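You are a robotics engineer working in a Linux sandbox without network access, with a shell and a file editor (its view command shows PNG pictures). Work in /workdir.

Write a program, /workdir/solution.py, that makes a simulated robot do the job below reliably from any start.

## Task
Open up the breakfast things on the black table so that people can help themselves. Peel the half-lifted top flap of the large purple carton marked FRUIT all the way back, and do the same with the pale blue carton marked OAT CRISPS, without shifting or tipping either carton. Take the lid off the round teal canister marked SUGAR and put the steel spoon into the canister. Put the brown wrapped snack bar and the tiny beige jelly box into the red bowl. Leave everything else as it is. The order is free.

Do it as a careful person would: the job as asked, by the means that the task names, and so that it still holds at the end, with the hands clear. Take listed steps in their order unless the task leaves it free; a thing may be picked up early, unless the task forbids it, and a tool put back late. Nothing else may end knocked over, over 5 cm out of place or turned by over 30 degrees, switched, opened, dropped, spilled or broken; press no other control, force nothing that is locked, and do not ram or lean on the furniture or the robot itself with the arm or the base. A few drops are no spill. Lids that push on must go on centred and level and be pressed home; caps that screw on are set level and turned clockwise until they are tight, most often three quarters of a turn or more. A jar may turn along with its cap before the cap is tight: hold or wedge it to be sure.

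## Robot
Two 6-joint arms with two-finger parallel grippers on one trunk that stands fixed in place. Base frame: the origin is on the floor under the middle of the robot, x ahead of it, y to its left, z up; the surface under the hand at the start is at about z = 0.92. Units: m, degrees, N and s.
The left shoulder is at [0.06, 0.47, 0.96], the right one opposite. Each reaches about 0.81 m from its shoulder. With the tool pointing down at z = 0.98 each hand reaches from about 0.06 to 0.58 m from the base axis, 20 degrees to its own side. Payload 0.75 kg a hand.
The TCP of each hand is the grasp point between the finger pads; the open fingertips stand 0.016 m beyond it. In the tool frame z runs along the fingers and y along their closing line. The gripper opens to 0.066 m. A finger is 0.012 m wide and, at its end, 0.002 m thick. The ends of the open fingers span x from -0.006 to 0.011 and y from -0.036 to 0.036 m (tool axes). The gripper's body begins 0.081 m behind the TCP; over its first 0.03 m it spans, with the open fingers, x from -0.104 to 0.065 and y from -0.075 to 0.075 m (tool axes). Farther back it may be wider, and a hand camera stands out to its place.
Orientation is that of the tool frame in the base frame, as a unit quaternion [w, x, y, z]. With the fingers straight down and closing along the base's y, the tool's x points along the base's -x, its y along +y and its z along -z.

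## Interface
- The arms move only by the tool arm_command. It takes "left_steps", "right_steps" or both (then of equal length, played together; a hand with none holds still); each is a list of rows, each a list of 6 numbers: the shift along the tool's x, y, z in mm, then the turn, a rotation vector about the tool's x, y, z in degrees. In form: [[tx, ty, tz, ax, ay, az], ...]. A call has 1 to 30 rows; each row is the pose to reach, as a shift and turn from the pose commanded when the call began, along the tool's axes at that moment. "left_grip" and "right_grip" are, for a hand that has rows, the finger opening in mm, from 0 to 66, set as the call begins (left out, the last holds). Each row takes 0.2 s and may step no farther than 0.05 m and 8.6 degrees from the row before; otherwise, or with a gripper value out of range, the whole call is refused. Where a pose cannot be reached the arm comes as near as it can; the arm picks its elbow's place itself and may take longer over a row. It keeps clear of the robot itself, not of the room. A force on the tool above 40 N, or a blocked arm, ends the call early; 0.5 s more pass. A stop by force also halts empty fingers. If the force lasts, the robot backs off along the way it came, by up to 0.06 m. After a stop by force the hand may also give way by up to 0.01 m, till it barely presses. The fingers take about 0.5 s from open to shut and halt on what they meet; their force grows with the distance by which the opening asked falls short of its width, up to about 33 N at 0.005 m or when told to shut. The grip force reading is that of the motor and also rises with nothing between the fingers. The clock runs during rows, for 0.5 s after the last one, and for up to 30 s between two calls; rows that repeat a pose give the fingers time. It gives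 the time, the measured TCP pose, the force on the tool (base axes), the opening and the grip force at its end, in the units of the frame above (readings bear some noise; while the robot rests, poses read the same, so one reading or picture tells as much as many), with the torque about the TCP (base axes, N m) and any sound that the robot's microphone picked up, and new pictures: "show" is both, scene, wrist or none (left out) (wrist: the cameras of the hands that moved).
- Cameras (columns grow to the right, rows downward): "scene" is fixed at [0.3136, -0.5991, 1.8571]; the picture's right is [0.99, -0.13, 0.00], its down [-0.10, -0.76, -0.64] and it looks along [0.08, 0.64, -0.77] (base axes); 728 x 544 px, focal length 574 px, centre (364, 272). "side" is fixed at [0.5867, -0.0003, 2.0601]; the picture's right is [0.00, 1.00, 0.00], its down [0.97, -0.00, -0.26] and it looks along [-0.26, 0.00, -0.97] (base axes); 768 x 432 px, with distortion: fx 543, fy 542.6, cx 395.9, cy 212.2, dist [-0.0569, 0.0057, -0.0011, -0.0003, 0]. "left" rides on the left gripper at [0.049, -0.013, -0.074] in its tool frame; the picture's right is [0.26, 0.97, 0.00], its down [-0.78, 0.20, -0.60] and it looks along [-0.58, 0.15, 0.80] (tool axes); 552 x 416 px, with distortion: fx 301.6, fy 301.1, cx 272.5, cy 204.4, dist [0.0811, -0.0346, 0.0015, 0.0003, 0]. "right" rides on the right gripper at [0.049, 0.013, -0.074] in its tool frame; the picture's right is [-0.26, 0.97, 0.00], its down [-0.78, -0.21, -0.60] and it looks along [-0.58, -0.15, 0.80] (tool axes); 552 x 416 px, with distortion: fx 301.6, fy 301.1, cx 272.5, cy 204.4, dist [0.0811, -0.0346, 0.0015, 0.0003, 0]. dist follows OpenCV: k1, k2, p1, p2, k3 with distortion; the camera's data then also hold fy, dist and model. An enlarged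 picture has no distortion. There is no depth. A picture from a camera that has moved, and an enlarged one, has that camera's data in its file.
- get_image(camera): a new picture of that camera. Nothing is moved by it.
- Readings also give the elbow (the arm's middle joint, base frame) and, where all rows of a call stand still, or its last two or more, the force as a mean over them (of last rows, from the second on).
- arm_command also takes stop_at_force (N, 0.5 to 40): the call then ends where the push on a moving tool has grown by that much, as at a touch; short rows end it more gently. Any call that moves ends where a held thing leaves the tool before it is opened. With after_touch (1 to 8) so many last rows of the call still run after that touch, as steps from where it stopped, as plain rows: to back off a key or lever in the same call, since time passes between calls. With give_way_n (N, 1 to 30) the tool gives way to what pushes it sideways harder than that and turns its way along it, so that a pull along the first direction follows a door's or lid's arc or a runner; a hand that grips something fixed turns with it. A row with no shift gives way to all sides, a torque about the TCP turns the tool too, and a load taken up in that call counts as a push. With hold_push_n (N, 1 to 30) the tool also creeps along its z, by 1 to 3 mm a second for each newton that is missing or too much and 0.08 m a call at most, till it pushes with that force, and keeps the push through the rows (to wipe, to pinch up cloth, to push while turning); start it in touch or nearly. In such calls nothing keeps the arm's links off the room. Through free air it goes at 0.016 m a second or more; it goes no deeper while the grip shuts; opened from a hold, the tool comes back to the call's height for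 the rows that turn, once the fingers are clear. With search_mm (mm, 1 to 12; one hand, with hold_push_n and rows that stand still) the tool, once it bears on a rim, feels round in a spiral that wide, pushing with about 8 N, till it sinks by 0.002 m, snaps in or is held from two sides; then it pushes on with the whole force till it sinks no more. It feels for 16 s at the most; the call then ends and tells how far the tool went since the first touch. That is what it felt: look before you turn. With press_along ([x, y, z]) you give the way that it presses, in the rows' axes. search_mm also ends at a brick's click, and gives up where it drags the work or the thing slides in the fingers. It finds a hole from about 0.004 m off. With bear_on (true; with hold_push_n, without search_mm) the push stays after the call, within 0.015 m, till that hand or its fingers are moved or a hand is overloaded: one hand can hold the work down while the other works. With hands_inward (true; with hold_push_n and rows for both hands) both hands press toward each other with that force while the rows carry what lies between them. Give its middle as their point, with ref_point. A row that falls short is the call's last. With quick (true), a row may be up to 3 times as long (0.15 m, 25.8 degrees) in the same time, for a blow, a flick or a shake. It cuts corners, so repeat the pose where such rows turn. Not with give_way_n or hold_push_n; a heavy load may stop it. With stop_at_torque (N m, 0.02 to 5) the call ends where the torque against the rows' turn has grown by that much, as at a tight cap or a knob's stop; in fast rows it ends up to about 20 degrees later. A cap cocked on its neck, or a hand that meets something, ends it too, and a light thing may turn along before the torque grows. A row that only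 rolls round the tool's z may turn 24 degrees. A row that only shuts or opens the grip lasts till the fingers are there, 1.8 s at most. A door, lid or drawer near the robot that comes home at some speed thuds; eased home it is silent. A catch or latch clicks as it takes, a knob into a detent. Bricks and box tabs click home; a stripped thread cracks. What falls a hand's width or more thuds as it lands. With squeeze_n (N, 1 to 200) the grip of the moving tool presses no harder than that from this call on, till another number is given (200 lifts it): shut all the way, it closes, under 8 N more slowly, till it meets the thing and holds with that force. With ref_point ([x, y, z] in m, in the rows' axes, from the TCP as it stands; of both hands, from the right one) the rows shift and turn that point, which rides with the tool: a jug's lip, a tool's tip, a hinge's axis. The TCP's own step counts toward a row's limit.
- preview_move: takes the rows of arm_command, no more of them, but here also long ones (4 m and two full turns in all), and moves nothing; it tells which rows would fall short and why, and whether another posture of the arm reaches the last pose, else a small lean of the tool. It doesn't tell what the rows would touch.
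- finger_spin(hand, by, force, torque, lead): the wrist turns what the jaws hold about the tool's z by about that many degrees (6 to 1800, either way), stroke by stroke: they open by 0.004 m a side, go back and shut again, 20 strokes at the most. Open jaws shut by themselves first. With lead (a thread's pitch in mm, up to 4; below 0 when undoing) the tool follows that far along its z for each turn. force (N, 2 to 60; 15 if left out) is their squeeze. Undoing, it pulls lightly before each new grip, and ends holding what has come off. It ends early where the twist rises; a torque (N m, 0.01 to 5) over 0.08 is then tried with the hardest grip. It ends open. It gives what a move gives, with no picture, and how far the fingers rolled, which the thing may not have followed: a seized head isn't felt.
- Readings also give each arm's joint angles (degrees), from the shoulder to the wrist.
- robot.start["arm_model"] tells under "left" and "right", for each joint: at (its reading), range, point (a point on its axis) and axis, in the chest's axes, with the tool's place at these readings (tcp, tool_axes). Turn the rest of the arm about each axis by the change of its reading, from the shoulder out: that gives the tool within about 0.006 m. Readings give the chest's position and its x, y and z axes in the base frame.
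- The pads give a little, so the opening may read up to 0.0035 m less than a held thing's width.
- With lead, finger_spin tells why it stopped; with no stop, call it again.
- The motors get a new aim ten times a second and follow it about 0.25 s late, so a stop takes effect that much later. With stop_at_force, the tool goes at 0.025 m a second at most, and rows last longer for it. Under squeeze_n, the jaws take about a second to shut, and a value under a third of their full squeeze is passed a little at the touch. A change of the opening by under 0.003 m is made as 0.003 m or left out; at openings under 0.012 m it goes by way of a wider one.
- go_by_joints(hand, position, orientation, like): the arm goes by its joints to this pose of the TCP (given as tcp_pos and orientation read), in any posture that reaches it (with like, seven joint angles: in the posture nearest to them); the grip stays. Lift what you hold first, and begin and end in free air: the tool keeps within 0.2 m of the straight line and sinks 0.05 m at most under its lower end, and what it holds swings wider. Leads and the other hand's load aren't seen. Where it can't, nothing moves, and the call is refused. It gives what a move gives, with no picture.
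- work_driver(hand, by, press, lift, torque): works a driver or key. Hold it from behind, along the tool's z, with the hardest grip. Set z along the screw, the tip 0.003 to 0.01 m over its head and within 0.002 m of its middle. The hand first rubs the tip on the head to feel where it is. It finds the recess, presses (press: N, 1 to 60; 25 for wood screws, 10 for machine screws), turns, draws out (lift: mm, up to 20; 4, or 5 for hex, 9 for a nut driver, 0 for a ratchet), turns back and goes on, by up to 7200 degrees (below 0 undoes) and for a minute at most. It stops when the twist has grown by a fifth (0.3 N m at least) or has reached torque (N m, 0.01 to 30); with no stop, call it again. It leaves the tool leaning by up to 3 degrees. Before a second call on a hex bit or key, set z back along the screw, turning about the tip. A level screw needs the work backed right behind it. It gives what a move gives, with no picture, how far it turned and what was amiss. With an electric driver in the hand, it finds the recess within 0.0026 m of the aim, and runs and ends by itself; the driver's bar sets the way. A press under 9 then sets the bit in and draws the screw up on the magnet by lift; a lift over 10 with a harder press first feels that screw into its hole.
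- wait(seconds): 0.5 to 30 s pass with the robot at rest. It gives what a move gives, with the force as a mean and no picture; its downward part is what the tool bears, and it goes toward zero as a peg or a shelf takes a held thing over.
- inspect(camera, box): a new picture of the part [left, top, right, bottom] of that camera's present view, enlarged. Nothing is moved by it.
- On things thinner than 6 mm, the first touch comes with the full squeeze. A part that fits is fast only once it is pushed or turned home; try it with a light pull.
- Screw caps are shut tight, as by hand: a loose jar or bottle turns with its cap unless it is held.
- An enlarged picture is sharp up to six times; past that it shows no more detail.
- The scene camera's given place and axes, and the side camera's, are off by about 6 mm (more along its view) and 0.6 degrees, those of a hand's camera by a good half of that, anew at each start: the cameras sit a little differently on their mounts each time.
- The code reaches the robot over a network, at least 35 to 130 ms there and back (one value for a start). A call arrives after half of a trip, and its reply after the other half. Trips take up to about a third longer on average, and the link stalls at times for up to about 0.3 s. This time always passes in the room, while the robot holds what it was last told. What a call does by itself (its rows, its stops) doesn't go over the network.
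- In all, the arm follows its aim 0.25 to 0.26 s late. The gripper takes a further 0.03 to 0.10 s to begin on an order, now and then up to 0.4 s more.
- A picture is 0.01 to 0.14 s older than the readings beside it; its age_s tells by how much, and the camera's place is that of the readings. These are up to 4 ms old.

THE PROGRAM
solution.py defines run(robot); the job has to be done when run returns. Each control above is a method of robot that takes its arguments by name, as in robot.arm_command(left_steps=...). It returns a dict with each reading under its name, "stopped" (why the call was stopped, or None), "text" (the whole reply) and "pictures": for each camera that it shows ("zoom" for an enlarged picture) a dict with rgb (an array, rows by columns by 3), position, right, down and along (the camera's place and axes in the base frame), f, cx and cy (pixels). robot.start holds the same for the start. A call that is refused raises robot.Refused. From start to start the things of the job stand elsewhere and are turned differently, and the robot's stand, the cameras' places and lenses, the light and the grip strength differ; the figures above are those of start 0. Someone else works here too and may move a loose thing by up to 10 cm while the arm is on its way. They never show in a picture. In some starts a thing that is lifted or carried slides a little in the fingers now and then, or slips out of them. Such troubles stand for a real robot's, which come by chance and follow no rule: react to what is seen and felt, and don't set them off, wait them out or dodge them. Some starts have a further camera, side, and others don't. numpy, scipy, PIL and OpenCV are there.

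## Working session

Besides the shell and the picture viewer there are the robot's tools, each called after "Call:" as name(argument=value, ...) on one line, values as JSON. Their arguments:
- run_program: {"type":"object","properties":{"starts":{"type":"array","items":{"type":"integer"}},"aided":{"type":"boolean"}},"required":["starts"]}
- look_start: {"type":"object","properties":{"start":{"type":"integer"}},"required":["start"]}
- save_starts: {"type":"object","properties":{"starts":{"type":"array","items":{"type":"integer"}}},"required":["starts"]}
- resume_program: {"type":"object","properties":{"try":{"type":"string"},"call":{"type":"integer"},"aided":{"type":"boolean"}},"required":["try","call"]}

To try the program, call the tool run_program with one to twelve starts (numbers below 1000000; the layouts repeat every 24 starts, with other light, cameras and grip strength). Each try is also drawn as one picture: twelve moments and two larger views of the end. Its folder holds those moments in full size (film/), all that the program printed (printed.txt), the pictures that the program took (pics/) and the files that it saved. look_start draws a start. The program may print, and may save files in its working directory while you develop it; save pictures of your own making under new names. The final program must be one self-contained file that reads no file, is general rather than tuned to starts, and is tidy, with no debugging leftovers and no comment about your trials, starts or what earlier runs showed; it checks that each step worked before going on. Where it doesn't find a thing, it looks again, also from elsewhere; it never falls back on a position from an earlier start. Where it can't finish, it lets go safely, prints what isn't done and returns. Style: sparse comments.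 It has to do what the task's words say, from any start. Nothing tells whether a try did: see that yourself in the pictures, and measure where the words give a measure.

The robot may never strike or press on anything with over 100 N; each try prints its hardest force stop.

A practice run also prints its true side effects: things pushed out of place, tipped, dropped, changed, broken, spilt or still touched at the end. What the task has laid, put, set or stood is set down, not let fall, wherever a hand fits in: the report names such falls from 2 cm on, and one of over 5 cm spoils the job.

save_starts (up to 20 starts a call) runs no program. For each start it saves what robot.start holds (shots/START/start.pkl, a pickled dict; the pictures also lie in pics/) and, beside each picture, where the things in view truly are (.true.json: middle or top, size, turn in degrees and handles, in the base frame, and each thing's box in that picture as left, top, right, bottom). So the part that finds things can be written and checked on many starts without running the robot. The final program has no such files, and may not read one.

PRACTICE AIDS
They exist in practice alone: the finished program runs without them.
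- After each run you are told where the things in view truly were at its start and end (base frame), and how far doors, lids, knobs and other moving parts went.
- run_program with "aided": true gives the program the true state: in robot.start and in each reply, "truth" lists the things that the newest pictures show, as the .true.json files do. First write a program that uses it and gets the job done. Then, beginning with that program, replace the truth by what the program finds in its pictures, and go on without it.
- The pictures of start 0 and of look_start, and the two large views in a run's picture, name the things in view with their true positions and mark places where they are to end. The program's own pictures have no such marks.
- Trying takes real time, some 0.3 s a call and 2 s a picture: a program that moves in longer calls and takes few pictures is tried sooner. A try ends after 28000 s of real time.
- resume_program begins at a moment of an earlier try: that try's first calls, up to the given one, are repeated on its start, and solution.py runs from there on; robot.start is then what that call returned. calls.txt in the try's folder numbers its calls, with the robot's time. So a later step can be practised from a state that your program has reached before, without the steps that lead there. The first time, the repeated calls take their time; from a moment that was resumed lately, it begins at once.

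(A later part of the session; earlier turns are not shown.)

```bash
cd /workdir && ls && wc -l src/* solution.py && cat /tmp/bash_jobs.1000/e6e5742473aa/stdout | tail -40; ps aux | grep python | head
```

```text
__pycache__
dev
pics
runs
shots
solution.py
src
start0
view
   100 src/a_head.py
   115 src/b_things.py
   187 src/c_view.py
   110 src/d_find.py
    53 src/e_kinematics.py
   297 src/f_arm.py
   247 src/g_world.py
   216 src/h_plan.py
   384 src/i_job.py
  1709 solution.py
  3418 total
L0 --(tl)0.327,0.263,164 --(tl)0.422,0.271,164 cl cl --(tl)0.366,0.270,164 --(tl)0.418,0.306,164 --(tl)0.316,0.260,164 --(tl)0.350,0.255,164
L1 cl cl cl cl cl cl cl cl
L2 tl/24s cl cl cl cl cl cl cl
L3 cl cl cl cl cl cl cl cl
L4 cl cl --(cl)0.407,0.299,11 cl cl cl cl cl
L5 cl tl/21s cl tl tl cl tl tl/23s
L6 cl cl tl cl cl cl cl --(cl)0.456,0.276,-5
L7 cl cl cl cl cl cl cl cl
L8 tl tl tl/17s tl/25s tl/25s tl/16s tl/20s cl
L9 tl/16s cl cl cl cl tl/18s cl cl
L10 --(cl)0.397,0.300,158 cl cl cl cl tl/22s tl/18s cl
L11 cl cl cl cl cl --(--)0.473,0.125,24 cl cl
L12 cl cl cl tl cl cl cl cl
L13 cl cl cl/21s cl tl/22s cl cl cl
L14 cl cl cl cl cl cl cl cl
L15 --(--)0.417,0.197,-170 cl/19s cl cl cl tl cl cl
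L16 cl cl tl/21s tl/17s cl cl cl tl/22s
L17 cl cl cl cl cl cl cl cl
agent    13876  0.0  0.0   4320  2672 ?        S    20:07   0:00 grep python
```

```bash
cd /workdir && cat src/i_job.py
```

```text
# ---------------------------------------------------------------- the job

# Poses of the left hand to look from, as x, y, z, azimuth, pitch and roll; the right hand mirrors them.
SURVEY = [(0.21, 0.28, 1.22, -35, 80, 0), (0.32, 0.41, 1.24, -35, 70, 60), (0.36, 0.36, 1.23, 10, 75, 100)]
SEARCH = [(0.33, 0.17, 1.24, -45, 65, 0), (0.5, 0.33, 1.24, -15, 60, 0), (0.48, 0.42, 1.24, -5, 62, 80)]
UPWARD = np.array([0, -30, 75, 0, 30, 0]) * DEG  # the fingers show best against the ceiling
HANDS = {'bar': 'right', 'jelly': 'right', 'oat': 'right', 'fruit': 'left', 'lid': 'left', 'spoon': 'left'}
GOALS = {'bar': ('bowl', 'jelly'), 'jelly': ('bowl', 'bar'), 'lid': ('table',), 'spoon': ('canister',)}
TASKS = {'bar': 'snack bar into the bowl', 'jelly': 'jelly box into the bowl', 'oat': 'flap of the oat carton',
         'fruit': 'flap of the fruit carton', 'lid': 'lid off the canister onto the table', 'spoon': 'spoon into the canister'}
SQUEEZE = {'jelly': 2.5, 'bar': 14}
ROUNDS, TRIES = 3, 6


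class Job:
    def __init__(self, robot):
        self.robot, self.world = robot, World(robot)
        self.things, self.arms = self.world.things, self.world.arms
        self.arm, self.held, self.clutter, self.backdrop = self.arms['right'], None, None, []
        self.unsure, self.missed, self.spoon_in = set(), {}, False
        self.deeper = dict.fromkeys(CARTONS, 0.0)

    def done(self, name):
        thing = self.things.get(name)
        if name == 'spoon':
            return self.spoon_in
        if name in self.unsure or self.held or self.mark(name) != name:
            return False
        if name == 'lid':
            return thing is None or not thing.inside
        if name in CARTONS:
            return thing is not None and thing.flap > FLAP_OPEN - (3 if self.deeper[name] < 0.0035 else 9) * DEG
        return thing is not None and thing.inside == 'bowl'

    def mark(self, name):
        """The thing to watch for a step: the lid counts as part of the canister until it has been lifted."""
        return 'canister' if name == 'lid' and self.things.get('canister', self.world.models['canister']).covered else name

    def park(self, arm):
        if norm(arm.read - arm.home) > 0.2:
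            arm.travel(arm.home + arm.error[:6])

    def use(self, arm):
        if arm is not self.arm:
            self.park(self.arm)
        self.arm = arm

    # Looking

    def study(self, views, names):
        found = self.world.study(views, names)
        self.unsure -= set(found)
        return found

    def snaps(self, *cameras):
        return [self.world.snap(name) for name in (*cameras, *self.world.fixed)]

    def tour(self, poses):
        """Views of the table from the fixed cameras and from both hands."""
        self.park(self.arm)
        views = self.snaps()
        for arm in [self.arm] if self.held else self.arms.values():
            self.use(arm)
            for x, y, z, azimuth, pitch, roll in poses:
                axes = pointing(azimuth * arm.side * DEG, pitch * DEG, roll * arm.side * DEG)
                arm.travel(arm.solve(np.array([x, y * arm.side, z]), axes))
                views.append(self.world.snap(arm.name))
        return views

    def survey(self):
        plain = []
        for arm in self.arms.values():
            self.use(arm)
            arm.travel(UPWARD)
            plain.append(self.world.snap(arm.name))
        views = self.tour(SURVEY)
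        for arm in self.arms.values():
            arm.find_lens([view for view in plain + views if view.camera is arm])
        names = set(COLOUR) - {'lid'}
        missing = names - set(self.study(views, names))
        if missing:
            self.study(self.tour(SEARCH), missing)
        self.clutter = self.world.clutter(views, 0.066)

    def glance(self):
        """Let the fixed cameras tell whether anything has been moved."""
        before = {name: thing for name, thing in self.things.items() if not thing.inside and name not in self.unsure}
        self.world.study(self.snaps(), before)
        moved = {name for name, thing in before.items() if not thing.near(self.things[name])}
        self.unsure |= {name for name, thing in self.things.items() if moved & {name, thing.inside}}

    def look(self, name, may_be_hidden=False):
        """Make sure that a thing is still where it was. One that was missed and then found there again is just hard to see."""
        before, views = self.things[name], self.snaps(self.arm.name)
        faint = name in self.missed and before.near(self.missed[name])
        if not self.study(views, [name]) and not faint and (not may_be_hidden or self.world.shown(before, views)):
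            self.unsure.add(name)
            self.missed[name] = before
            raise Setback(f'the {name} is not in view')
        if not before.near(self.things[name]):
            for other in [each for each in self.things.values() if each.inside == name]:
                self.world.put(replace(other, pos=other.pos + self.things[name].pos - before.pos), 0.005)
            raise Setback(f'the {name} has moved')
        return views

    def face(self, thing, axes=None):
        """Bring the hand's camera to where it sees the whole thing, if possible with these tool axes."""
        arm, points = self.arm, thing.outline()
        choices = [(abs(pitch - 75) / 200 + abs(roll) / 1000, pointing(arm.bearing(thing.pos), pitch * DEG, roll * DEG))
                   for pitch in (35, 50, 65, 80) for roll in range(-150, 151, 50)]
        if axes is not None:
            choices = [(norm(turn_vector(each @ axes.T)) / 5, each) for each in [axes] + [each for _, each in choices]]
        arm.travel(arm.vantage(points[::len(points) // 30 + 1], choices, (thing.name, thing.inside)))

    def find(self, name):
        """Look again for a thing whose place is in doubt: from close by, then from all around."""
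        if name in self.things and name not in self.unsure:
            return
        last = self.things.get(name, self.world.models[name])
        if in_work_area(last.pos, 0.05):
            if norm(last.pos - self.arm.shoulder) > 0.72 and not self.held:
                self.use(min(self.arms.values(), key=lambda arm: norm(last.pos - arm.shoulder)))
            self.face(self.things.get(last.inside, last))
            if name in self.study(self.snaps(self.arm.name), [name, last.inside]):
                return
        if name not in (*LANDMARKS, *CARTONS):
            self.world.lose(last)
        if not any(self.study(self.tour(poses), [name]) for poses in (SURVEY, SEARCH)):
            self.unsure.discard(name)
            raise Impasse(f'the {name} was not found')

    def check_spoon(self):
        """Look into the canister, from several sides if need be, for a spoon that was last held near it."""
        pos = self.things['canister'].pos
        if 'spoon' in self.things or norm(self.world.models['spoon'].pos - pos) > 0.16:
            return
        self.things['canister'].with_spoon = True
        mouth = replace(self.world.models['lid'], name='canister', covered=False, pos=pos + UP * 0.03)
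        for roll in (0, 90, -90):
            self.face(mouth, pointing(self.arm.bearing(pos), 75 * DEG, roll * DEG) if roll else None)
            views = self.snaps(self.arm.name)
            self.spoon_in = bool(self.study(views, ['canister'])) and self.world.shows_handle(views[0])
            if self.spoon_in:
                return
        self.things['canister'].with_spoon = False

    def verify(self, name):
        """Settle all doubts about the things of a step and about those that may be in its way."""
        for vessel in set(GOALS.get(name, ())[:1]) - {'table'}:
            self.find(vessel)
        if name == 'spoon':
            self.check_spoon()
        if not self.done(name):
            self.find(self.mark(name))
        for other in sorted(self.unsure & set(self.things)):
            self.find(other)

    # The flaps

    def open_flap(self, name, style):
        arm = self.arm
        arm.travel(arm.solve(*flap_poses(arm, self.things[name], style)[0]))
        self.look(name)
        arm.glide(*flap_poses(arm, self.things[name], style)[:2], 0.012)
        self.look(name)
        carton = self.things[name]
        poses = flap_poses(arm, carton, style)
        arm.grip(0)
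        arm.settle(poses[1], 0.003)
        self.world.pushed.add(name)
        self.unsure.add(name)
        for start, end in zip(poses[1:-2], poses[2:-1]):
            arm.glide(start, end, 0.0055)
        for _ in range(9):
            pos, axes = arm.pose
            x, _, z = carton.local(pos + axes @ flap_tip(axes)[1]) - np.multiply(carton.size, [0.5, 0, 1])
            left = z - x * np.tan(np.pi - FLAP_OPEN) + 0.0009 + min(self.deeper[name], 0.003)
            if left < 0.0007:
                break
            arm.nod(min(left, 0.0035))
        self.things[name] = replace(carton, flap=FLAP_OPEN)
        arm.nod(-0.022)
        arm.line(arm.pose[0] + UP * 0.02 - axes[:, 2] * 0.03)
        arm.travel(arm.solve(*poses[0]))
        self.look(name)
        short = FLAP_OPEN - self.things[name].flap
        if short < 18 * DEG:
            self.deeper[name] += np.clip(x * short, 0.001, 0.0025)

    # Taking and putting

    def target(self, name):
        if self.mark(name) == name:
            return self.things[name]
        return replace(self.world.models[name], pos=self.things['canister'].pos + UP * LID_SEAT, inside='canister')

    def rests(self, arm, thing, goal):
        if goal == 'table':
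            return rests_on_table(arm, thing, *self.clutter)
        if goal == 'canister':
            return rests_in_canister(self.things[goal])
        other = self.things.get(GOALS[thing.name][1])
        return rests_in_bowl(thing, self.things[goal], other if other and other.inside else None)

    def pick(self, name, hold):
        arm, mark = self.arm, self.mark(name)
        if name == 'spoon':
            self.face(self.things[name], hold.poses(self.things[name])[0][1])
            self.look(mark)
        arm.travel(arm.solve(*hold.poses(self.target(name))[0]))
        self.look(mark)
        hover, grasp = hold.poses(self.target(name))
        arm.line(*hover)
        arm.glide(hover, poses_between(hover, grasp, 2)[1], 0.012)
        self.look(mark)
        thing = self.target(name)
        hover, grasp = hold.poses(thing)
        half = poses_between(hover, grasp, 2)[1]
        arm.line(*half, grip=hold.opening)
        short = arm.glide(half, grasp, 0.005, 0.005)
        if short > (0.025 if name == 'lid' else 0.008):  # a lid may sit askew
            raise Setback(f'something is in the way to the {name}')
        if name in ('lid', 'spoon') and not short:
            arm.sink(grasp[0][2] - 0.0005)
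        hold = replace(hold, point=hold.point + UP * np.minimum(arm.pose[0] - grasp[0], 0.005))
        self.held, self.backdrop = (thing, hold), []
        if name == 'jelly':
            arm.grip(0, 1)
        if not self.holding():
            raise Setback(f'the fingers missed the {name}')
        arm.load = hold.load(thing)
        self.world.lose(thing)
        if name == 'lid':
            self.things['canister'].covered = False
        arm.line(arm.pose[0] + UP * 0.022, stride=0.008)
        arm.line(*hover, stride=0.015)

    def holding(self):
        """Shut the fingers and tell whether the thing is between them."""
        name = self.held[0].name
        self.arm.grip(0, SQUEEZE.get(name, 200))
        return self.arm.opening > (0.0008 if name == 'spoon' else 0.012)

    def let_go(self, wider):
        self.unsure.add(self.mark(self.held[0].name))
        self.arm.load, self.held = None, None
        self.arm.grip(self.arm.opening + wider)

    def place(self, thing, hold):
        arm, name, goal = self.arm, thing.name, GOALS[thing.name][0]
        if goal == 'canister':
            views = self.snaps()
            self.backdrop = self.backdrop or views
            if not self.study(views, [goal]):
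                self.unsure.add(goal)
        if goal != 'table':
            self.find(goal)
        way, _ = best_rest(arm, thing, hold, self.rests(arm, thing, goal), GOALS[name])
        if way is None:
            goal = 'table'
            way, _ = best_rest(arm, thing, hold, self.rests(arm, thing, goal), (goal,))
        if way is None:
            raise Impasse(f'there is no way to put the {name} down')
        above, rest = way
        low = poses_between(above, rest, int(norm(above[0] - rest[0]) / 0.024))[-2]
        vessel = self.things.get(goal)

        def updated(pose):
            return pose if vessel is None else (pose[0] + self.things[goal].pos - vessel.pos, pose[1])

        arm.travel(arm.solve(*above))
        if vessel:
            views = self.look(goal, may_be_hidden=goal == 'canister')
            angle = self.world.spoon_turn(arm, hold, self.backdrop, views[1:])
            if abs(angle) > 14 * DEG:
                hold = replace(hold, squared=hold.squared @ rot(1, angle))
                self.held, arm.load = (thing, hold), hold.load(thing)
                raise Setback('the spoon has turned in the fingers')
        arm.line(*updated(above))
        blocked = arm.glide(updated(above), updated(low), 0.012, 0.009)
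        if vessel:
            self.look(goal, may_be_hidden=goal == 'canister')
        if blocked or arm.glide(updated(low), updated(rest), 0.0045, 0.005) > (0.03 if vessel or name == 'spoon' else 0.008):
            points, clutter = self.clutter
            clutter[norm(points - hold.left(thing, *rest).pos) < 0.04] = 1
            raise Setback(f'something is in the way of the {name}')
        if not self.holding():
            raise Setback(f'the {name} has slipped')
        if goal == 'canister':
            self.world.lose(replace(thing, pos=vessel.pos))
        else:
            self.world.put(replace(hold.left(thing, *updated(rest)), inside=goal if vessel else ''))
        self.let_go(0.016 if vessel else 0.028)
        arm.line(*backed_off(*arm.pose), stride=0.012)

    def put_back(self):
        """Set down what is held: where it was taken, or else straight below."""
        arm, (thing, hold) = self.arm, self.held
        hover, grasp = hold.poses(thing)
        if not self.insist(arm.travel, arm.solve(*hover)):
            grasp = np.r_[arm.pose[0][:2], grasp[0][2] - thing.pos[2] + TABLE], arm.pose[1]
        if self.held:
            self.safely(arm.glide, arm.pose, grasp, 0.006, 0.005)
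            self.world.lose(hold.left(thing, *arm.pose))
            self.let_go(0.028)
            arm.withdraw()

    def recover(self):
        """After a setback: open the fingers if they have nothing to carry, and get clear."""
        arm = self.arm
        if self.held and (arm.load is None or not self.holding()):
            thing, hold = self.held
            if arm.load is not None:
                self.world.lose(hold.left(thing, *arm.pose))
            self.let_go(hold.opening - arm.opening)
        arm.withdraw()

    # The steps

    def plan(self, name):
        """Choose the arm for a step and return its way of doing it. A thing in an awkward place first goes to a better one."""
        arms = sorted(self.arms.values(), key=lambda arm: arm.name != HANDS[name])
        for goal, arm in product(dict.fromkeys([GOALS.get(name), ('table',)]), arms):
            if name in CARTONS:
                plan = flap_style(arm, self.things[name])
            else:
                plan = best_hold(arm, self.target(name), self.rests(arm, self.target(name), goal[0]), goal)
            if plan:
                self.use(arm)
                return plan
        raise Impasse(f'neither arm can get at the {name}')

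    def step(self, name):
        if not self.held:
            self.verify(name)
            if self.done(name):
                return
            (self.open_flap if name in CARTONS else self.pick)(name, self.plan(name))
        if self.held:
            self.place(*self.held)
        self.verify(name)

    def safely(self, action, *arguments):
        """Do something; returns the trouble that ended it, if any."""
        try:
            action(*arguments)
        except (Setback, self.robot.Refused) as trouble:
            print(f'Setback: {trouble}')
            return trouble

    def attempt(self, name):
        self.safely(self.use, self.arms[HANDS[name]])
        self.glance()
        for _ in range(TRIES):
            trouble = self.safely(self.step, name)
            if trouble:
                self.safely(self.recover)
            if self.done(name) or isinstance(trouble, Impasse):
                break
        if self.held:
            self.safely(self.put_back)

    def insist(self, action, *arguments):
        for _ in range(3):
            if not self.safely(action, *arguments):
                return True
            self.safely(self.recover)
        return False

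    def run(self):
        if self.insist(self.survey):
            for name in list(HANDS) * ROUNDS:
                if not self.done(name) and (name != 'spoon' or self.done('lid')):
                    self.attempt(name)
        for self.arm in self.arms.values():
            self.insist(self.park, self.arm)
        left = [task for name, task in TASKS.items() if not self.done(name) or name not in (*self.things, 'spoon')]
        print(f'Not done: {", ".join(left)}.' if left else 'All done.')


def run(robot):
    Job(robot).run()
```

```bash
cd /workdir && cat src/h_plan.py
```

```text
# ---------------------------------------------------------------- plans

def stretch_cost(q):
    """A nearly straight arm moves less truly and feels less."""
    return max(0, 55 - q[2] / DEG) ** 2 / 900


def flap_tip(axes):
    """The foremost upper and lower corner of the fingertips while the shut hand lies on its side."""
    corners = [max(finger(0, side, [0]), key=lambda corner: axes[0] @ corner + abs(corner[1])) for side in (-1, 1)]
    return sorted(corners, key=lambda corner: -axes[2] @ corner)


def flap_line(carton):
    """The way of the fingertips, as x and z from the hinge, and the hand's pitch. The flap rides up on them by its tuck tab,
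    as a push nearer to the hinge would tip the carton, and they grow steeper so as not to lift it by the tab."""
    width = carton.size[0]
    return [(-width - 0.085, 0.06, 24), (-width - 0.025, 0.012, 14), (0.013 - width, 0.0125, 14), (0.018 - width, width - 0.023, 15),
            (-0.02, width - 0.012, 19), (-0.005, width - 0.0068, 24), (0.008, width - 0.0072, 28),
            (width - 0.027, width - 0.017, 29), (width - 0.016, 0.022, 31), (width - 0.022, 0.01, 33)]


def flap_poses(arm, carton, style):
    (y, azimuth), poses = style, []
    for x, z, pitch in flap_line(carton):
        axes = pointing(azimuth, pitch * DEG, arm.side * np.pi / 2)
        poses.append((carton.world([x + carton.size[0] / 2, y, z + carton.size[2]]) - axes @ flap_tip(axes)[0], axes))
    return poses


def flap_style(arm, carton):
    """Where along the flap the finger works, and from which side."""
    planner = copy(arm)
    planner.things = {**arm.things, carton.name: replace(carton, flap=FLAP_OPEN)}
    side = np.sign(arm.shoulder[1] - carton.pos[1])
    options = [(3 * y + 0.2 * share, (y * side, arm.bearing(carton.pos) * share))
               for y, share in product((0.02, 0.04, 0.055), (0, 0.35, 0.7, 1))]

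    def extra(style):
        path = [planner.solve(*pose) for pose in flap_poses(arm, carton, style)]
        cost = squeeze_cost(planner.clearance(path, hand_balls(0), (carton.name,)), 0.003, 0.02)
        return cost if cost == np.inf else cost + stretch_cost(path[-2])
    return cheapest(options, extra)[0]


def backed_off(pos, axes):
    """A pose higher up and farther back, in the plane between the jaws."""
    return pos + (UP - axes[2, 1] * axes[:, 1] - axes[:, 2]) * 0.036, axes


@dataclass
class Hold:
    """A way to take a thing: TCP and tool axes in its frame, the axes once the jaws have squared it up, and its width."""
    point: np.ndarray
    axes: np.ndarray
    squared: np.ndarray
    width: float

    def poses(self, thing):
        """The pose above the thing and the pose at it."""
        pose = thing.world(self.point), rot(2, thing.yaw) @ self.axes
        return backed_off(*pose), pose

    def placed(self, pos, axes):
        return pos + axes @ self.point, axes @ self.squared

    def left(self, thing, pos, axes):
        """The thing as the tool leaves it at this pose."""
        frame = axes @ self.squared.T
        return replace(thing, pos=pos - frame @ self.point, yaw=np.arctan2(frame[1, 0], frame[0, 0]))

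    def load(self, thing):
        points = np.vstack(thing.shells())
        points = points[::len(points) // 60 + 1]
        return (np.vstack([points, points * [0.5, 0.5, 1]]) - self.point) @ self.squared

    @property
    def opening(self):
        return min(WIDE, self.width + 0.028)


def span(size, point, axes):
    """How far the jaws must open to pass round a box on their way to this pose."""
    x, y, z = ((np.array(list(product(*np.linspace([-0.5, -0.5, 0], [0.5, 0.5, 1], 9).T))) * size - point) @ axes).T
    passed = (z < TIP_Z + 0.003) & (abs(x - TIP_X) < 0.012 + 0.348 * (TIP_Z - z))
    return 2 * (abs(y) - 0.094 * (TIP_Z - z))[passed].max()


def holds(thing, goal):
    """Ways to take a thing, each with a cost."""
    tilts, skews, liked = np.arange(-44, 45, 11), [(0, 0)], 0
    if thing.name == 'lid':
        spots, floor = [(0, 0, 0.036)], 0.0265
        ways = [(angle, 0.021, 0) for angle in range(0, 180, 20)]
    elif thing.name == 'spoon':
        spots, floor, ways = [(-0.045, 0, 0.006), (-0.025, 0, 0.008), (0.005, 0, 0.012)], 0, [(0, 0.01, 0)]
        skews = [(0, 0), (-12, 0), (12, 0), (-22, 0), (22, 0), (0, -6), (0, 6)]
        if goal == 'canister':
            spots, tilts, liked = spots[:2], np.arange(-42, 1, 7), -25
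    else:
        length, width, height = thing.size
        spots, floor, tilts = [(0, 0, max(height - 0.014, height / 2))], 0.002, np.arange(-66, 67, 11)
        ways = [(0, width, 0.6 * (width > 0.04))] + [(90, length, 0.6)] * (length < 0.06)
        skews = list(product((0, -9, 9, -18, 18, -27, 27), (0, -8, 8, -18, 18)))
    options = []
    for spot, (angle, width, cost), flip, tilt, (twist, lean) in product(spots, ways, (0, np.pi), tilts, skews):
        squared = rot(2, angle * DEG) @ rot(1, np.pi + tilt * DEG) @ rot(2, flip)
        axes = rot(2, twist * DEG) @ squared @ rot(0, lean * DEG)
        point = spot - axes[:, 2] * (TIP_Z - min(0.011, spot[2]))
        corners = np.vstack([finger(width, side, [0]) for side in (-1, 1)]) @ axes.T + point
        point[2] += max(0, floor - corners[:, 2].min())
        need = max(width, span(thing.size, point, axes)) if thing.name == 'jelly' else width
        if need < WIDE - 0.005:
            cost += ((tilt - liked) / 55) ** 2 + abs(twist) / 40 + abs(lean) / 20 + 200 * max(0, need - 0.054) + 30 * abs(spot[0])
            options.append((cost, Hold(point, axes, squared, need)))
    return options


def bowl_floor(bowl, points):
    """Height of the bowl's inside under each point."""
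    radius, height = PROFILES['bowl'][:-1].T
    return bowl.pos[2] + np.interp(norm((points - bowl.pos)[:, :2]) + 0.0035, radius, np.maximum(height + 0.003, 0.007))


def rests_in_bowl(thing, bowl, other):
    """Places for a thing in the bowl: in the middle, or beside what is there. Each is a cost and a way down."""
    if other:
        apart = (other.size[1] + thing.size[1]) / 2 + 0.003
        spots = [(other.yaw + flip, other.world([0, side * apart, 0])) for flip in (0, np.pi) for side in (-1, 1)]
    else:
        spots = [(yaw, bowl.pos) for yaw in np.arange(0, 360, 15) * DEG]
    options = []
    for yaw, pos in spots:
        points = replace(thing, pos=pos * [1, 1, 0], yaw=yaw).outline()
        pos = np.r_[pos[:2], (bowl_floor(bowl, points) - points[:, 2]).max() - 0.004 * bool(other and thing.name == 'jelly')]
        options.append((15 * norm((pos - bowl.pos)[:2]), [(pos + UP * 0.06, rot(2, yaw)), (pos, rot(2, yaw))]))
    return options


def rests_on_table(arm, thing, points, clutter):
    """The freest places on the table. A thing that is to be taken up again needs room for the hand as well."""
    balls = [(0, height, PROFILES['lid'][0, 0]) for height in (0.005, 0.045, 0.2)]
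    if thing.size:
        balls = [(share * thing.size[0], 0.01, 0.03) for share in (-0.35, 0, 0.35)] + [(-0.07 * (thing.name == 'spoon'), 0.085, 0.07)]
    crowding = []
    for _, height, radius in balls:
        cost, centres = 25 * clutter * (height < 0.05), points.reshape(-1, 3) + UP * height
        for name, other in arm.things.items():
            if name != thing.name:
                gap = other.gap(centres)
                if name == 'spoon':  # the fingers need room on both sides of its handle
                    gap = np.minimum(gap, line_gap(centres, other.world([(-0.055, 0, 0.01), (-0.02, 0, 0.01)])) - 0.028)
                gap = gap.reshape(clutter.shape) - radius
                cost = cost + 2 * np.clip(1 - gap / (0.05 if name == 'bowl' else 0.03), 0, 2) ** 2 + 99 * (gap < 0.008)
        crowding.append(cost)
    options, cell = [], norm(points[0, 1] - points[0, 0])
    for yaw in np.arange(0, 360, 20) * DEG:
        frame = rot(2, yaw)
        cost = np.max([ndimage.shift(each, -ball[0] * frame[:2, 0] / cell, order=0, cval=99) for ball, each in zip(balls, crowding)], 0)
        cost += norm((points - thing.pos)[..., :2]) + 40 * np.maximum(0, norm(points - arm.shoulder) - 0.5)
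        for _ in range(5):
            spot = points.reshape(-1, 3)[cost.argmin()]
            if cost.min() < 12:
                options.append((cost.min(), [(spot + UP * 0.06, frame), (spot, frame)]))
            cost[norm(points - spot) < 0.025] = 99
    return options


def rests_in_canister(canister):
    """Ways for the spoon to go in upright, with room on the side to which it may droop, and to end leaning on its tip."""
    options, tip = [], np.array([SIZES['spoon'][0] / 2, 0, 0.012])
    for spin, side, lean in product(np.arange(0, 360, 15), (0, -45, 45, -90, 90, 180), (26, 18)):
        upright, away = rot(2, spin * DEG) @ rot(1, np.pi / 2), rot(2, (spin + 180 + side) * DEG)
        tips = canister.pos + UP * 0.165 + upright[:, 2] * 0.02, canister.pos + UP * 0.009 - away[:, 0] * 0.021
        frames = [turn(away[:, 1] * angle * DEG) @ upright for angle in (4, lean)]
        options.append((abs(side) / 400 + (26 - lean) / 50, [(point - axes @ tip, axes) for point, axes in zip(tips, frames)]))
    return options


def best_rest(arm, thing, hold, rests, touch):
    """The tool's poses above and at the best of the rests, and its cost."""
    load, hand = hold.load(thing), hand_balls(hold.width + 0.01)
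    load = np.c_[load, np.zeros(len(load))]
    options = []
    for cost, way in rests:
        poses = [hold.placed(*pose) for pose in way]
        path = [arm.solve(*pose) for pose in poses]
        if all(q is not None for q in path):
            options.append((cost + 0.08 * abs(path[1][3]) + 0.03 * abs(path[1][5]) + 0.2 * norm(path[1] - path[0]) + stretch_cost(path[1]), poses))

    def extra(poses):
        path = [arm.solve(*pose) for pose in poses_between(*poses, 3)]
        return squeeze_cost(min(arm.clearance(path, hand, touch[1:]), arm.clearance(path, load, touch) + 0.005), 0.002, 0.015)
    return cheapest(options, extra)


def best_hold(arm, thing, rests, touch):
    """The best hold for taking a thing to one of the rests."""
    planner = copy(arm)
    planner.things = {name: other for name, other in arm.things.items() if name != thing.name}
    options = []
    for cost, hold in holds(thing, touch[0]):
        path = [arm.solve(*pose) for pose in hold.poses(thing)]
        if all(q is not None for q in path):
            options.append((cost + 0.08 * abs(path[1][3]) + 0.04 * abs(path[1][5]) + 0.2 * norm(path[1] - path[0]) + stretch_cost(path[1]), hold))
    least, own = min((cost for cost, _ in rests), default=0), ('table', thing.name, thing.inside)

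    def extra(hold):
        poses = hold.poses(thing)
        squared = hold.left(thing, *poses[1]).outline()
        gaps = [other.gap(squared).min() + 0.005 for name, other in planner.things.items() if name not in own]
        cost = squeeze_cost(min(arm.room(poses_between(*poses, 2), hand_balls(hold.opening), own), *gaps), 0.003, 0.02)
        return cost if cost == np.inf else cost + best_rest(planner, thing, hold, rests, touch)[1] - least
    return cheapest(options, extra)[0]
```

```bash
cd /workdir && cat src/a_head.py src/b_things.py src/c_view.py
```

```text
"""Open two cartons and the sugar canister, put the spoon in it, fill the red bowl."""
from copy import copy
from dataclasses import dataclass, replace
from itertools import product

import cv2
import numpy as np
from scipy import ndimage
from scipy.spatial.transform import Rotation

DEG = np.pi / 180
UP = np.array([0, 0, 1.0])
TABLE = 0.92
WORK_AREA = np.array([[0.24, -0.56], [0.78, 0.52]])


# ---------------------------------------------------------------- geometry

def rot(axis, angle):
    c, s = np.cos(angle), np.sin(angle)
    i, j = (axis + 1) % 3, (axis + 2) % 3
    m = np.eye(3)
    m[i, i], m[i, j], m[j, i], m[j, j] = c, -s, s, c
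    return m


def turn(vector):
    return Rotation.from_rotvec(vector).as_matrix()


def turn_vector(matrix):
    return Rotation.from_matrix(matrix).as_rotvec()


def norm(v):
    return np.linalg.norm(v, axis=-1)


def wrap(angle, period=2 * np.pi):
    return (angle + period / 2) % period - period / 2


def lathe(profile, n=32):
    a = np.linspace(0, 2 * np.pi, n, endpoint=False)
    return np.vstack([np.c_[r * np.cos(a), r * np.sin(a), np.full(n, z)] for r, z in profile])


def block(dx, dy, dz):
    return np.array(list(product((-dx / 2, dx / 2), (-dy / 2, dy / 2), (0, dz))))


def line_gap(points, corners):
    """Distance from each point to a line through these corners."""
    start, along = corners[:-1], np.diff(corners, axis=0)
    offset = points[:, None] - start
    share = np.clip((offset * along).sum(2) / (along ** 2).sum(1), 0, 1)
    return norm(offset - share[..., None] * along).min(1)


def in_work_area(pos, margin=0.0):
    return ((pos[..., :2] > WORK_AREA[0] - margin) & (pos[..., :2] < WORK_AREA[1] + margin)).all(-1)


def table_grid(cell, margin):
    (x0, y0), (x1, y1) = WORK_AREA + [[-margin], [margin]]
    y, x = np.meshgrid(np.arange(y0, y1, cell), np.arange(x0, x1, cell))
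    return np.stack([x, y, np.full_like(x, TABLE)], -1)


def climb(score, start, steps, levels=5):
    """Pattern search for a maximum."""
    x, steps = np.array(start, float), np.diag(steps)
    best = score(x)
    for _ in range(levels):
        for _ in range(20):
            before = best
            for step in (*steps, *-steps):
                value = score(x + step)
                if value > best:
                    x, best = x + step, value
            if best == before:
                break
        steps = steps / 2
    return x, best


def cheapest(options, extra):
    """Of (cost, item) pairs the item, or None, for which cost + extra(item) is least, and that sum."""
    best, total = None, np.inf
    for cost, item in sorted(options, key=lambda option: option[0]):
        if cost >= total:
            break
        cost += extra(item)
        if cost < total:
            best, total = item, cost
    return best, total


def squeeze_cost(gap, least, plenty=0.025):
    return np.inf if gap < least else max(0, plenty - gap) * 30


# ---------------------------------------------------------------- the things

CARTONS = ('fruit', 'oat')
SIZES = {'fruit': (0.053, 0.235, 0.191), 'oat': (0.049, 0.186, 0.198), 'bar': (0.125, 0.034, 0.021),
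         'jelly': (0.054, 0.029, 0.050), 'spoon': (0.189, 0.039, 0.018)}
FLAP_AJAR, FLAP_OPEN = 40 * DEG, 170 * DEG
# Round things as radius against height; the spoon as height and half width along its length.
PROFILES = {'canister': np.array([(0, 0), (0.053, 0), (0.053, 0.135)]),
            'lid': np.array([(0.0555, 0), (0.0555, 0.015), (0.048, 0.0205), (0.025, 0.025), (0, 0.0265)]),
            'bowl': np.array([(0, 0), (0.03, 0), (0.042, 0.005), (0.0585, 0.02), (0.0685, 0.04), (0.0755, 0.047), (0.0755, 0.05)])}
KNOB = np.array([(0.005, 0.032), (0.0105, 0.037), (0.0105, 0.041), (0.008, 0.044)])
LID_SEAT = 0.121
SPOON = np.array([(-0.094, 0.002, 0.0055), (-0.07, 0.003, 0.0055), (-0.026, 0.008, 0.004), (0.025, 0.016, 0.0025)])
SHAPES = {name: lathe(profile) for name, profile in PROFILES.items()}
SHAPES.update(
    knob=lathe(KNOB, 16), rim=lathe([(0.0517, 0.135)]),
    belly=lathe(PROFILES['bowl'][:-2]), lip=lathe(PROFILES['bowl'][-2:]),
    scoop=lathe([(1, 0.012), (0.5, 0.002)], 16) * [0.031, 0.0195, 1] + [0.0635, 0, 0],
    stem=np.array([(x, side * half, z) for x, z, half in SPOON for side in (-1, 1)]),
    bar=np.vstack([block(0.084, 0.024, 0.021), block(0.09, 0.034, 0.011) + UP * 0.005, block(0.125, 0.03, 0) + UP * 0.0105]))
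COLOUR = {'bowl': 'red', 'canister': 'teal', 'fruit': 'purple', 'oat': 'pale blue', 'lid': 'teal',
          'bar': 'brown', 'jelly': 'beige', 'spoon': 'steel'}


@dataclass
class Thing:
    """A thing with the middle of its foot at pos. A carton's flap is hinged along its +x side."""
    name: str
    pos: np.ndarray
    yaw: float = 0.0
    size: tuple = ()
    flap: float = FLAP_AJAR
    covered: bool = True
    with_spoon: bool = False
    inside: str = ''
    quality: float = 0.0
    seen: float = 0.0

    def world(self, points):
        return np.asarray(points) @ rot(2, self.yaw).T + self.pos

    def local(self, points):
        return (points - self.pos) @ rot(2, self.yaw)

    def shifted(self, change):
        x, y, yaw, flap = change
        return replace(self, pos=self.pos + [x, y, 0], yaw=self.yaw + yaw, flap=self.flap + flap)

    def near(self, other):
        return norm(self.pos - other.pos) < 0.012 and abs(wrap(self.yaw - other.yaw)) < 10 * DEG and self.size == other.size

    def flap_section(self):
        """Hinge, free edge and edge of the tuck tab, as x and z."""
        width, _, height = self.size
        angles = self.flap - np.array([0, 105 * DEG])
        parts = np.c_[-np.cos(angles), np.sin(angles)] * [[width], [0.0135]]
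        return np.cumsum([(width / 2 - 0.0005, height), *parts], axis=0)

    def shells(self):
        """Convex pieces that together give the thing's outline."""
        if self.name in CARTONS:
            halves = self.size[1] / 2 - np.array([0.001, 0.001, 0.007])
            flap = [(x, side * half, z) for (x, z), half in zip(self.flap_section(), halves) for side in (-1, 1)]
            return [block(*self.size), np.array(flap)]
        if self.name == 'jelly':
            return [block(*self.size)]
        if self.name == 'canister' and self.covered:
            return [SHAPES['canister'], SHAPES['lid'] + UP * LID_SEAT]
        pieces = {'bowl': ('belly', 'lip'), 'spoon': ('scoop', 'stem')}
        return [SHAPES[piece] for piece in pieces.get(self.name, [self.name])]

    def details(self, eye):
        """Outlines that show inside the thing's own from this point of its frame."""
        if self.name in CARTONS and eye[0] < -0.06:
            return [block(*self.size)[:4]]
        if self.name == 'canister':
            return [SHAPES['knob'] + UP * LID_SEAT if self.covered else SHAPES['rim']]
        return [SHAPES['knob']] * (self.name == 'lid')

    def outline(self):
        return self.world(np.vstack(self.shells()))

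    def patches(self):
        """Convex patches of colour as (points, colour, weight); a weight of -1 cuts a hole."""
        colour = COLOUR[self.name]
        if self.name == 'spoon':
            return [(self.world(shell), colour, weight) for shell, weight in zip(self.shells(), (1, 2))]
        if self.name in CARTONS and self.flap > 2 * FLAP_AJAR:
            body = self.world(block(*self.size))
            return [(body, colour, 1), (body[1::2], colour, -1)]
        patches = [(self.outline(), colour, 1)]
        if self.name == 'canister' and not self.covered:
            patches.append((self.world(SHAPES['rim']), colour, -1))
        if self.name == 'lid':
            patches.append((self.world(SHAPES['knob']), 'brown', 3))
        return patches

    def gap(self, points):
        """Distance from each point to the thing."""
        x, y, z = self.local(points).T
        if self.name in PROFILES:
            section = np.c_[np.hypot(x, y), z]
            gap = line_gap(section, PROFILES[self.name]) - 0.002
            if self.with_spoon:
                gap = np.minimum(gap, line_gap(section, np.array([(0, 0.17), (0.06, 0.17), (0.04, 0.135)])) - 0.02)
            if self.name == 'canister' and self.covered:
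                gap = np.minimum(gap, replace(self, name='lid', pos=self.pos + UP * LID_SEAT).gap(points))
            return np.minimum(gap, norm(section - [0, 0.036]) - 0.011) if self.name == 'lid' else gap
        beyond = np.c_[abs(x), abs(y), z] - np.multiply(self.size, [0.5, 0.5, 1])
        gap = norm(np.maximum(beyond, 0)) + np.minimum(beyond.max(1), 0)
        if self.name in CARTONS:
            gap = np.minimum(gap, np.hypot(line_gap(np.c_[x, z], self.flap_section()), np.maximum(beyond[:, 1], 0)))
        return gap


# ---------------------------------------------------------------- pictures

# Hue range in degrees, saturation range, and least brightness as a multiple of the table's.
COLOURS = {'purple': (245, 300, 0.17, 1, 0.4), 'pale blue': (165, 225, 0.1, 0.38, 1.1),
           'teal': (165, 200, 0.38, 1, 0.5), 'red': (-15, 11, 0.3, 1, 0.6), 'brown': (12, 42, 0.28, 1, 0.6),
           'beige': (12, 55, 0.1, 0.42, 1.5), 'tan': (12, 55, 0.13, 0.42, 0.7)}
TABLE_TOP, TABLE_COLOUR = block(0.74, 1.1, 0) + [0.62, -0.1, TABLE], np.array([68, 65, 61.0])


class View:
    """A picture without distortion, with its camera and its colour classes."""

    def __init__(self, picture):
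        self.origin = np.array(picture['position'], float)
        self.axes = np.array([picture['right'], picture['down'], picture['along']], float)
        self.focal = np.array([picture['f'], picture.get('fy', picture['f'])])
        self.centre = np.array([picture['cx'], picture['cy']])
        rgb = np.asarray(picture['rgb'], np.float32)
        self.shape = rgb.shape[:2]
        self.hidden = np.zeros(self.shape, bool)
        if picture.get('dist') is not None:
            k = np.vstack([np.c_[np.diag(self.focal), self.centre], UP])
            maps = cv2.initUndistortRectifyMap(k, np.array(picture['dist'], float), None, k, self.shape[::-1], cv2.CV_32FC1)
            self.hidden = cv2.remap(np.ones(self.shape, np.float32), *maps, cv2.INTER_LINEAR) < 0.99
            rgb = cv2.remap(rgb, *maps, cv2.INTER_LINEAR, borderMode=cv2.BORDER_REPLICATE)
        self.rgb = cv2.GaussianBlur(rgb, (0, 0), 0.7)
        self.tone = np.sqrt(self.rgb)
        self.masks = {}

    def depth(self, points):
        return (points - self.origin) @ self.axes[2]

    def pixel_size(self, point):
        return max(norm(point - self.origin), 0.1) / self.focal[0]

    def project(self, points):
        q = (points - self.origin) @ self.axes.T
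        return np.clip(q[..., :2] / np.maximum(q[..., 2:], 0.01) * self.focal + self.centre, -9000, 9000)

    def on_plane(self, pixel, z):
        ray = np.append((np.asarray(pixel) - self.centre) / self.focal, 1) @ self.axes
        return self.origin + ray * (z - self.origin[2]) / min(ray[2], -1e-3)

    def sample(self, image, pixels, outside=0):
        u, v = (np.atleast_2d(pixels[..., k]).astype(np.float32) for k in (0, 1))
        return cv2.remap(np.asarray(image, np.float32), u, v, cv2.INTER_LINEAR, borderValue=(outside,) * 3)

    def hull(self, points):
        return cv2.convexHull(np.int32(self.project(points) * 16))[:, 0]

    def region(self, points, grow=0.0):
        """Mask of the convex hull of the points, grown by a length in metres."""
        mask = np.zeros(self.shape, np.uint8)
        if self.depth(points).max() > 0.02:
            hull = self.hull(points)
            cv2.fillConvexPoly(mask, hull, 1, shift=4)
            if grow:
                cv2.polylines(mask, [hull], True, 1, int(2 * grow / self.pixel_size(points.mean(0))) + 1, shift=4)
        return mask > 0

    def silhouette(self, thing, grow=0.0):
        return np.any([self.region(thing.world(shell), grow) for shell in thing.shells()], axis=0)

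    def total(self, image, points):
        hull = self.hull(points)
        low = np.clip(hull.min(0) // 16, 0, self.shape[::-1])
        high = np.clip(hull.max(0) // 16 + 2, 0, self.shape[::-1])
        if (high <= low).any() or self.depth(points[0]) < 0.02:
            return 0.0
        mask = np.zeros((high - low)[::-1], np.uint8)
        cv2.fillConvexPoly(mask, np.int32(hull - low * 16), 1, shift=4)
        return float((image[low[1]:high[1], low[0]:high[0]] * mask).sum())

    def hide_balls(self, centres, radii):
        mask = self.hidden.astype(np.uint8)
        for pixel, depth, radius in zip(self.project(centres), self.depth(centres), radii):
            if depth > 0.05:
                cv2.circle(mask, tuple(np.int32(pixel)), int(radius * self.focal[0] / depth), 1, -1)
        self.hidden = mask > 0

    def table_colour(self, guess, leeway):
        """The colour of the table top, from the dark pixels on it whose tint is near that of a guess."""
        pixels = self.rgb[self.region(TABLE_TOP) & ~self.hidden]
        pixels = pixels[((pixels / guess).min(1) > (1 - leeway) * (pixels / guess).max(1)) & (pixels.max(1) < 125)]
        return np.median(pixels, 0) if len(pixels) > 3000 else guess

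    def classify(self, cast):
        """Balance the colours on the table top and sort the pixels into classes."""
        self.table, grey = self.region(TABLE_TOP), self.table_colour(cast, 0.2)
        glare = np.clip((self.rgb.max(2, keepdims=True) - 225) / 25, 0, 1)
        gain = grey.mean() / grey * (1 - glare) + glare
        self.balanced = np.float32(self.rgb * gain / np.clip(grey.mean(), 55, 75))
        hue, sat, val = cv2.split(cv2.cvtColor(self.balanced, cv2.COLOR_RGB2HSV))
        for name, (h0, h1, s0, s1, v0) in COLOURS.items():
            self.masks[name] = ((hue - h0) % 360 < h1 - h0) & (sat > s0) & (sat <= s1) & (val > v0)
        self.masks['beige'] |= (sat < 0.2) & (val > 2.4) & (~self.masks['pale blue'] | (self.rgb[..., 0] > self.rgb[..., 2]))
        self.masks['bare'] = (sat * np.minimum(val, 1) < 0.13) & (val < 2.1)

    def contrast(self):
        """How far each pixel departs from its surroundings, where 1 is a clear departure."""
        if 'contrast' not in self.masks:
            shrink = min(1, (self.origin[2] - TABLE) * 1.1 / self.focal[0] / 0.0025)
            small = cv2.resize(np.uint8(np.clip(self.balanced * 60, 0, 255)), None, fx=shrink, fy=shrink, interpolation=cv2.INTER_AREA)
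            around = cv2.resize(cv2.medianBlur(small, 23), self.shape[::-1]) / np.float32(60)
            change = np.log((self.balanced + 0.3) / (around + 0.3))
            light = change.mean(2)
            self.masks['contrast'] = np.maximum(light / 0.2, -light / 0.35) + norm(change - light[..., None]) / 0.12
        return self.masks['contrast']

    def evidence(self, colour):
        """Per pixel: +1 for a thing of this colour, -1 against it."""
        if colour == 'steel':
            return np.minimum(self.contrast(), 1) * 2 - 1
        weight = np.where(self.masks['bare'], -1, -0.3).astype(np.float32)
        if colour in ('purple', 'pale blue'):
            weight[self.masks['beige'] | self.masks['brown']] = 0.3
        if colour == 'pale blue':
            weight[self.masks['purple'] | self.masks['teal']] = -0.6
        if colour == 'beige':
            weight[self.masks['tan']], weight[self.masks['red']] = 0.15, -1
        weight[self.masks[colour]] = 1
        if colour == 'pale blue':
            weight[~self.table & self.masks[colour]] = 0.2
        return weight

    def edges(self, pixels, normals, reach):
        """The offset along each normal to the clearest edge nearby, and whether there is one."""
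        steps = np.arange(-reach - 0.75, reach + 0.8, 0.25)
        lines = pixels[:, None] + normals[:, None] * steps[:, None]
        tangents = normals[:, None, ::-1] * [1, -1]
        profile = sum(self.sample(self.tone, lines + k * tangents) for k in (-2, 0, 2)) / 3
        slope, steps = norm(profile[:, 6:] - profile[:, :-6]), steps[3:-3]
        k = (np.minimum(slope, 1 + slope / 4) * np.exp(-0.5 * (steps / reach) ** 2)).argmax(1)
        return steps[k], (slope.max(1) > 0.3) & (abs(steps[k]) < reach)

    def crease(self, ends, hidden):
        """How clear an edge runs between two points, in the part that is in sight."""
        line = self.project(np.linspace(*ends, 40))
        across = (line[-1] - line[0])[::-1] * [1, -1] / max(norm(line[-1] - line[0]), 1)
        steps = np.r_[-1:1:5j] * max(1, 0.002 / self.pixel_size(ends.mean(0)))
        near, far = (self.sample(self.tone, line + (steps[:, None, None] + side) * across) for side in (-1, 1))
        seen = self.sample(hidden, line, 1)[0] < 0.5
        return (norm((near - far)[:, seen].sum(1)).max() * seen.sum()) ** 0.5 / len(line)

    def ridge(self, ends, hidden):
        """How clearly a thin bar between two points stands out from a ground that is alike on both its sides."""
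        line = self.project(np.linspace(*ends, 24))
        along = line[-1] - line[0]
        across = along[::-1] * [0.009, -0.009] / max(norm(along), 1) / self.pixel_size(ends.mean(0))
        strips = np.array([line - across, line, line + across])
        seen = self.sample(hidden, strips, 1).max(0) < 0.5
        if seen.sum() < 7 or seen.mean() * norm(along) < 20:
            return 0.0
        left, middle, right = self.sample(self.tone, strips[:, seen])
        return np.median(np.minimum(norm(middle - left), norm(middle - right)) - norm(left - right))

    def contour(self, thing, hidden):
        """Points on the thing's visible outlines, as a mix of its corners, and their normals in the picture."""
        shells = [thing.world(shell) for shell in thing.shells()]
        pieces = shells + [thing.world(detail) for detail in thing.details(thing.local(self.origin))]
        corners = np.vstack(pieces)
        mixes, normals, first = [np.zeros((0, len(corners)))], [np.zeros((0, 2))], 0
        for number, piece in enumerate(pieces):
            first += len(piece)
            if self.depth(piece).min() < 0.02:
                continue
            order = cv2.convexHull(np.float32(self.project(piece)), returnPoints=False)[:, 0] + first - len(piece)
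            after = np.roll(order, -1)
            sides = self.project(corners[after]) - self.project(corners[order])
            length = np.r_[0, np.cumsum(norm(sides))]
            at = np.arange(2, length[-1], max(5, length[-1] / 200))
            k = np.searchsorted(length, at) - 1
            share = (at - length[k]) / norm(sides)[k]
            mix = np.zeros((len(at), len(corners)))
            mix[range(len(at)), order[k]], mix[range(len(at)), after[k]] = 1 - share, share
            normal = sides[k, ::-1] * [1, -1] / norm(sides)[k, None]
            covered = hidden
            if number < len(shells):
                covered = np.any([hidden] + [self.region(other) for other in shells if other is not piece], axis=0)
            if len(at):
                pixels = self.project(mix @ corners)
                free = self.sample(covered, pixels + 3 * normal, 1)[0] + self.sample(hidden, pixels - 3 * normal, 1)[0] < 0.1
                mixes.append(mix[free])
                normals.append(normal[free])
        return np.vstack(mixes), np.vstack(normals)
```

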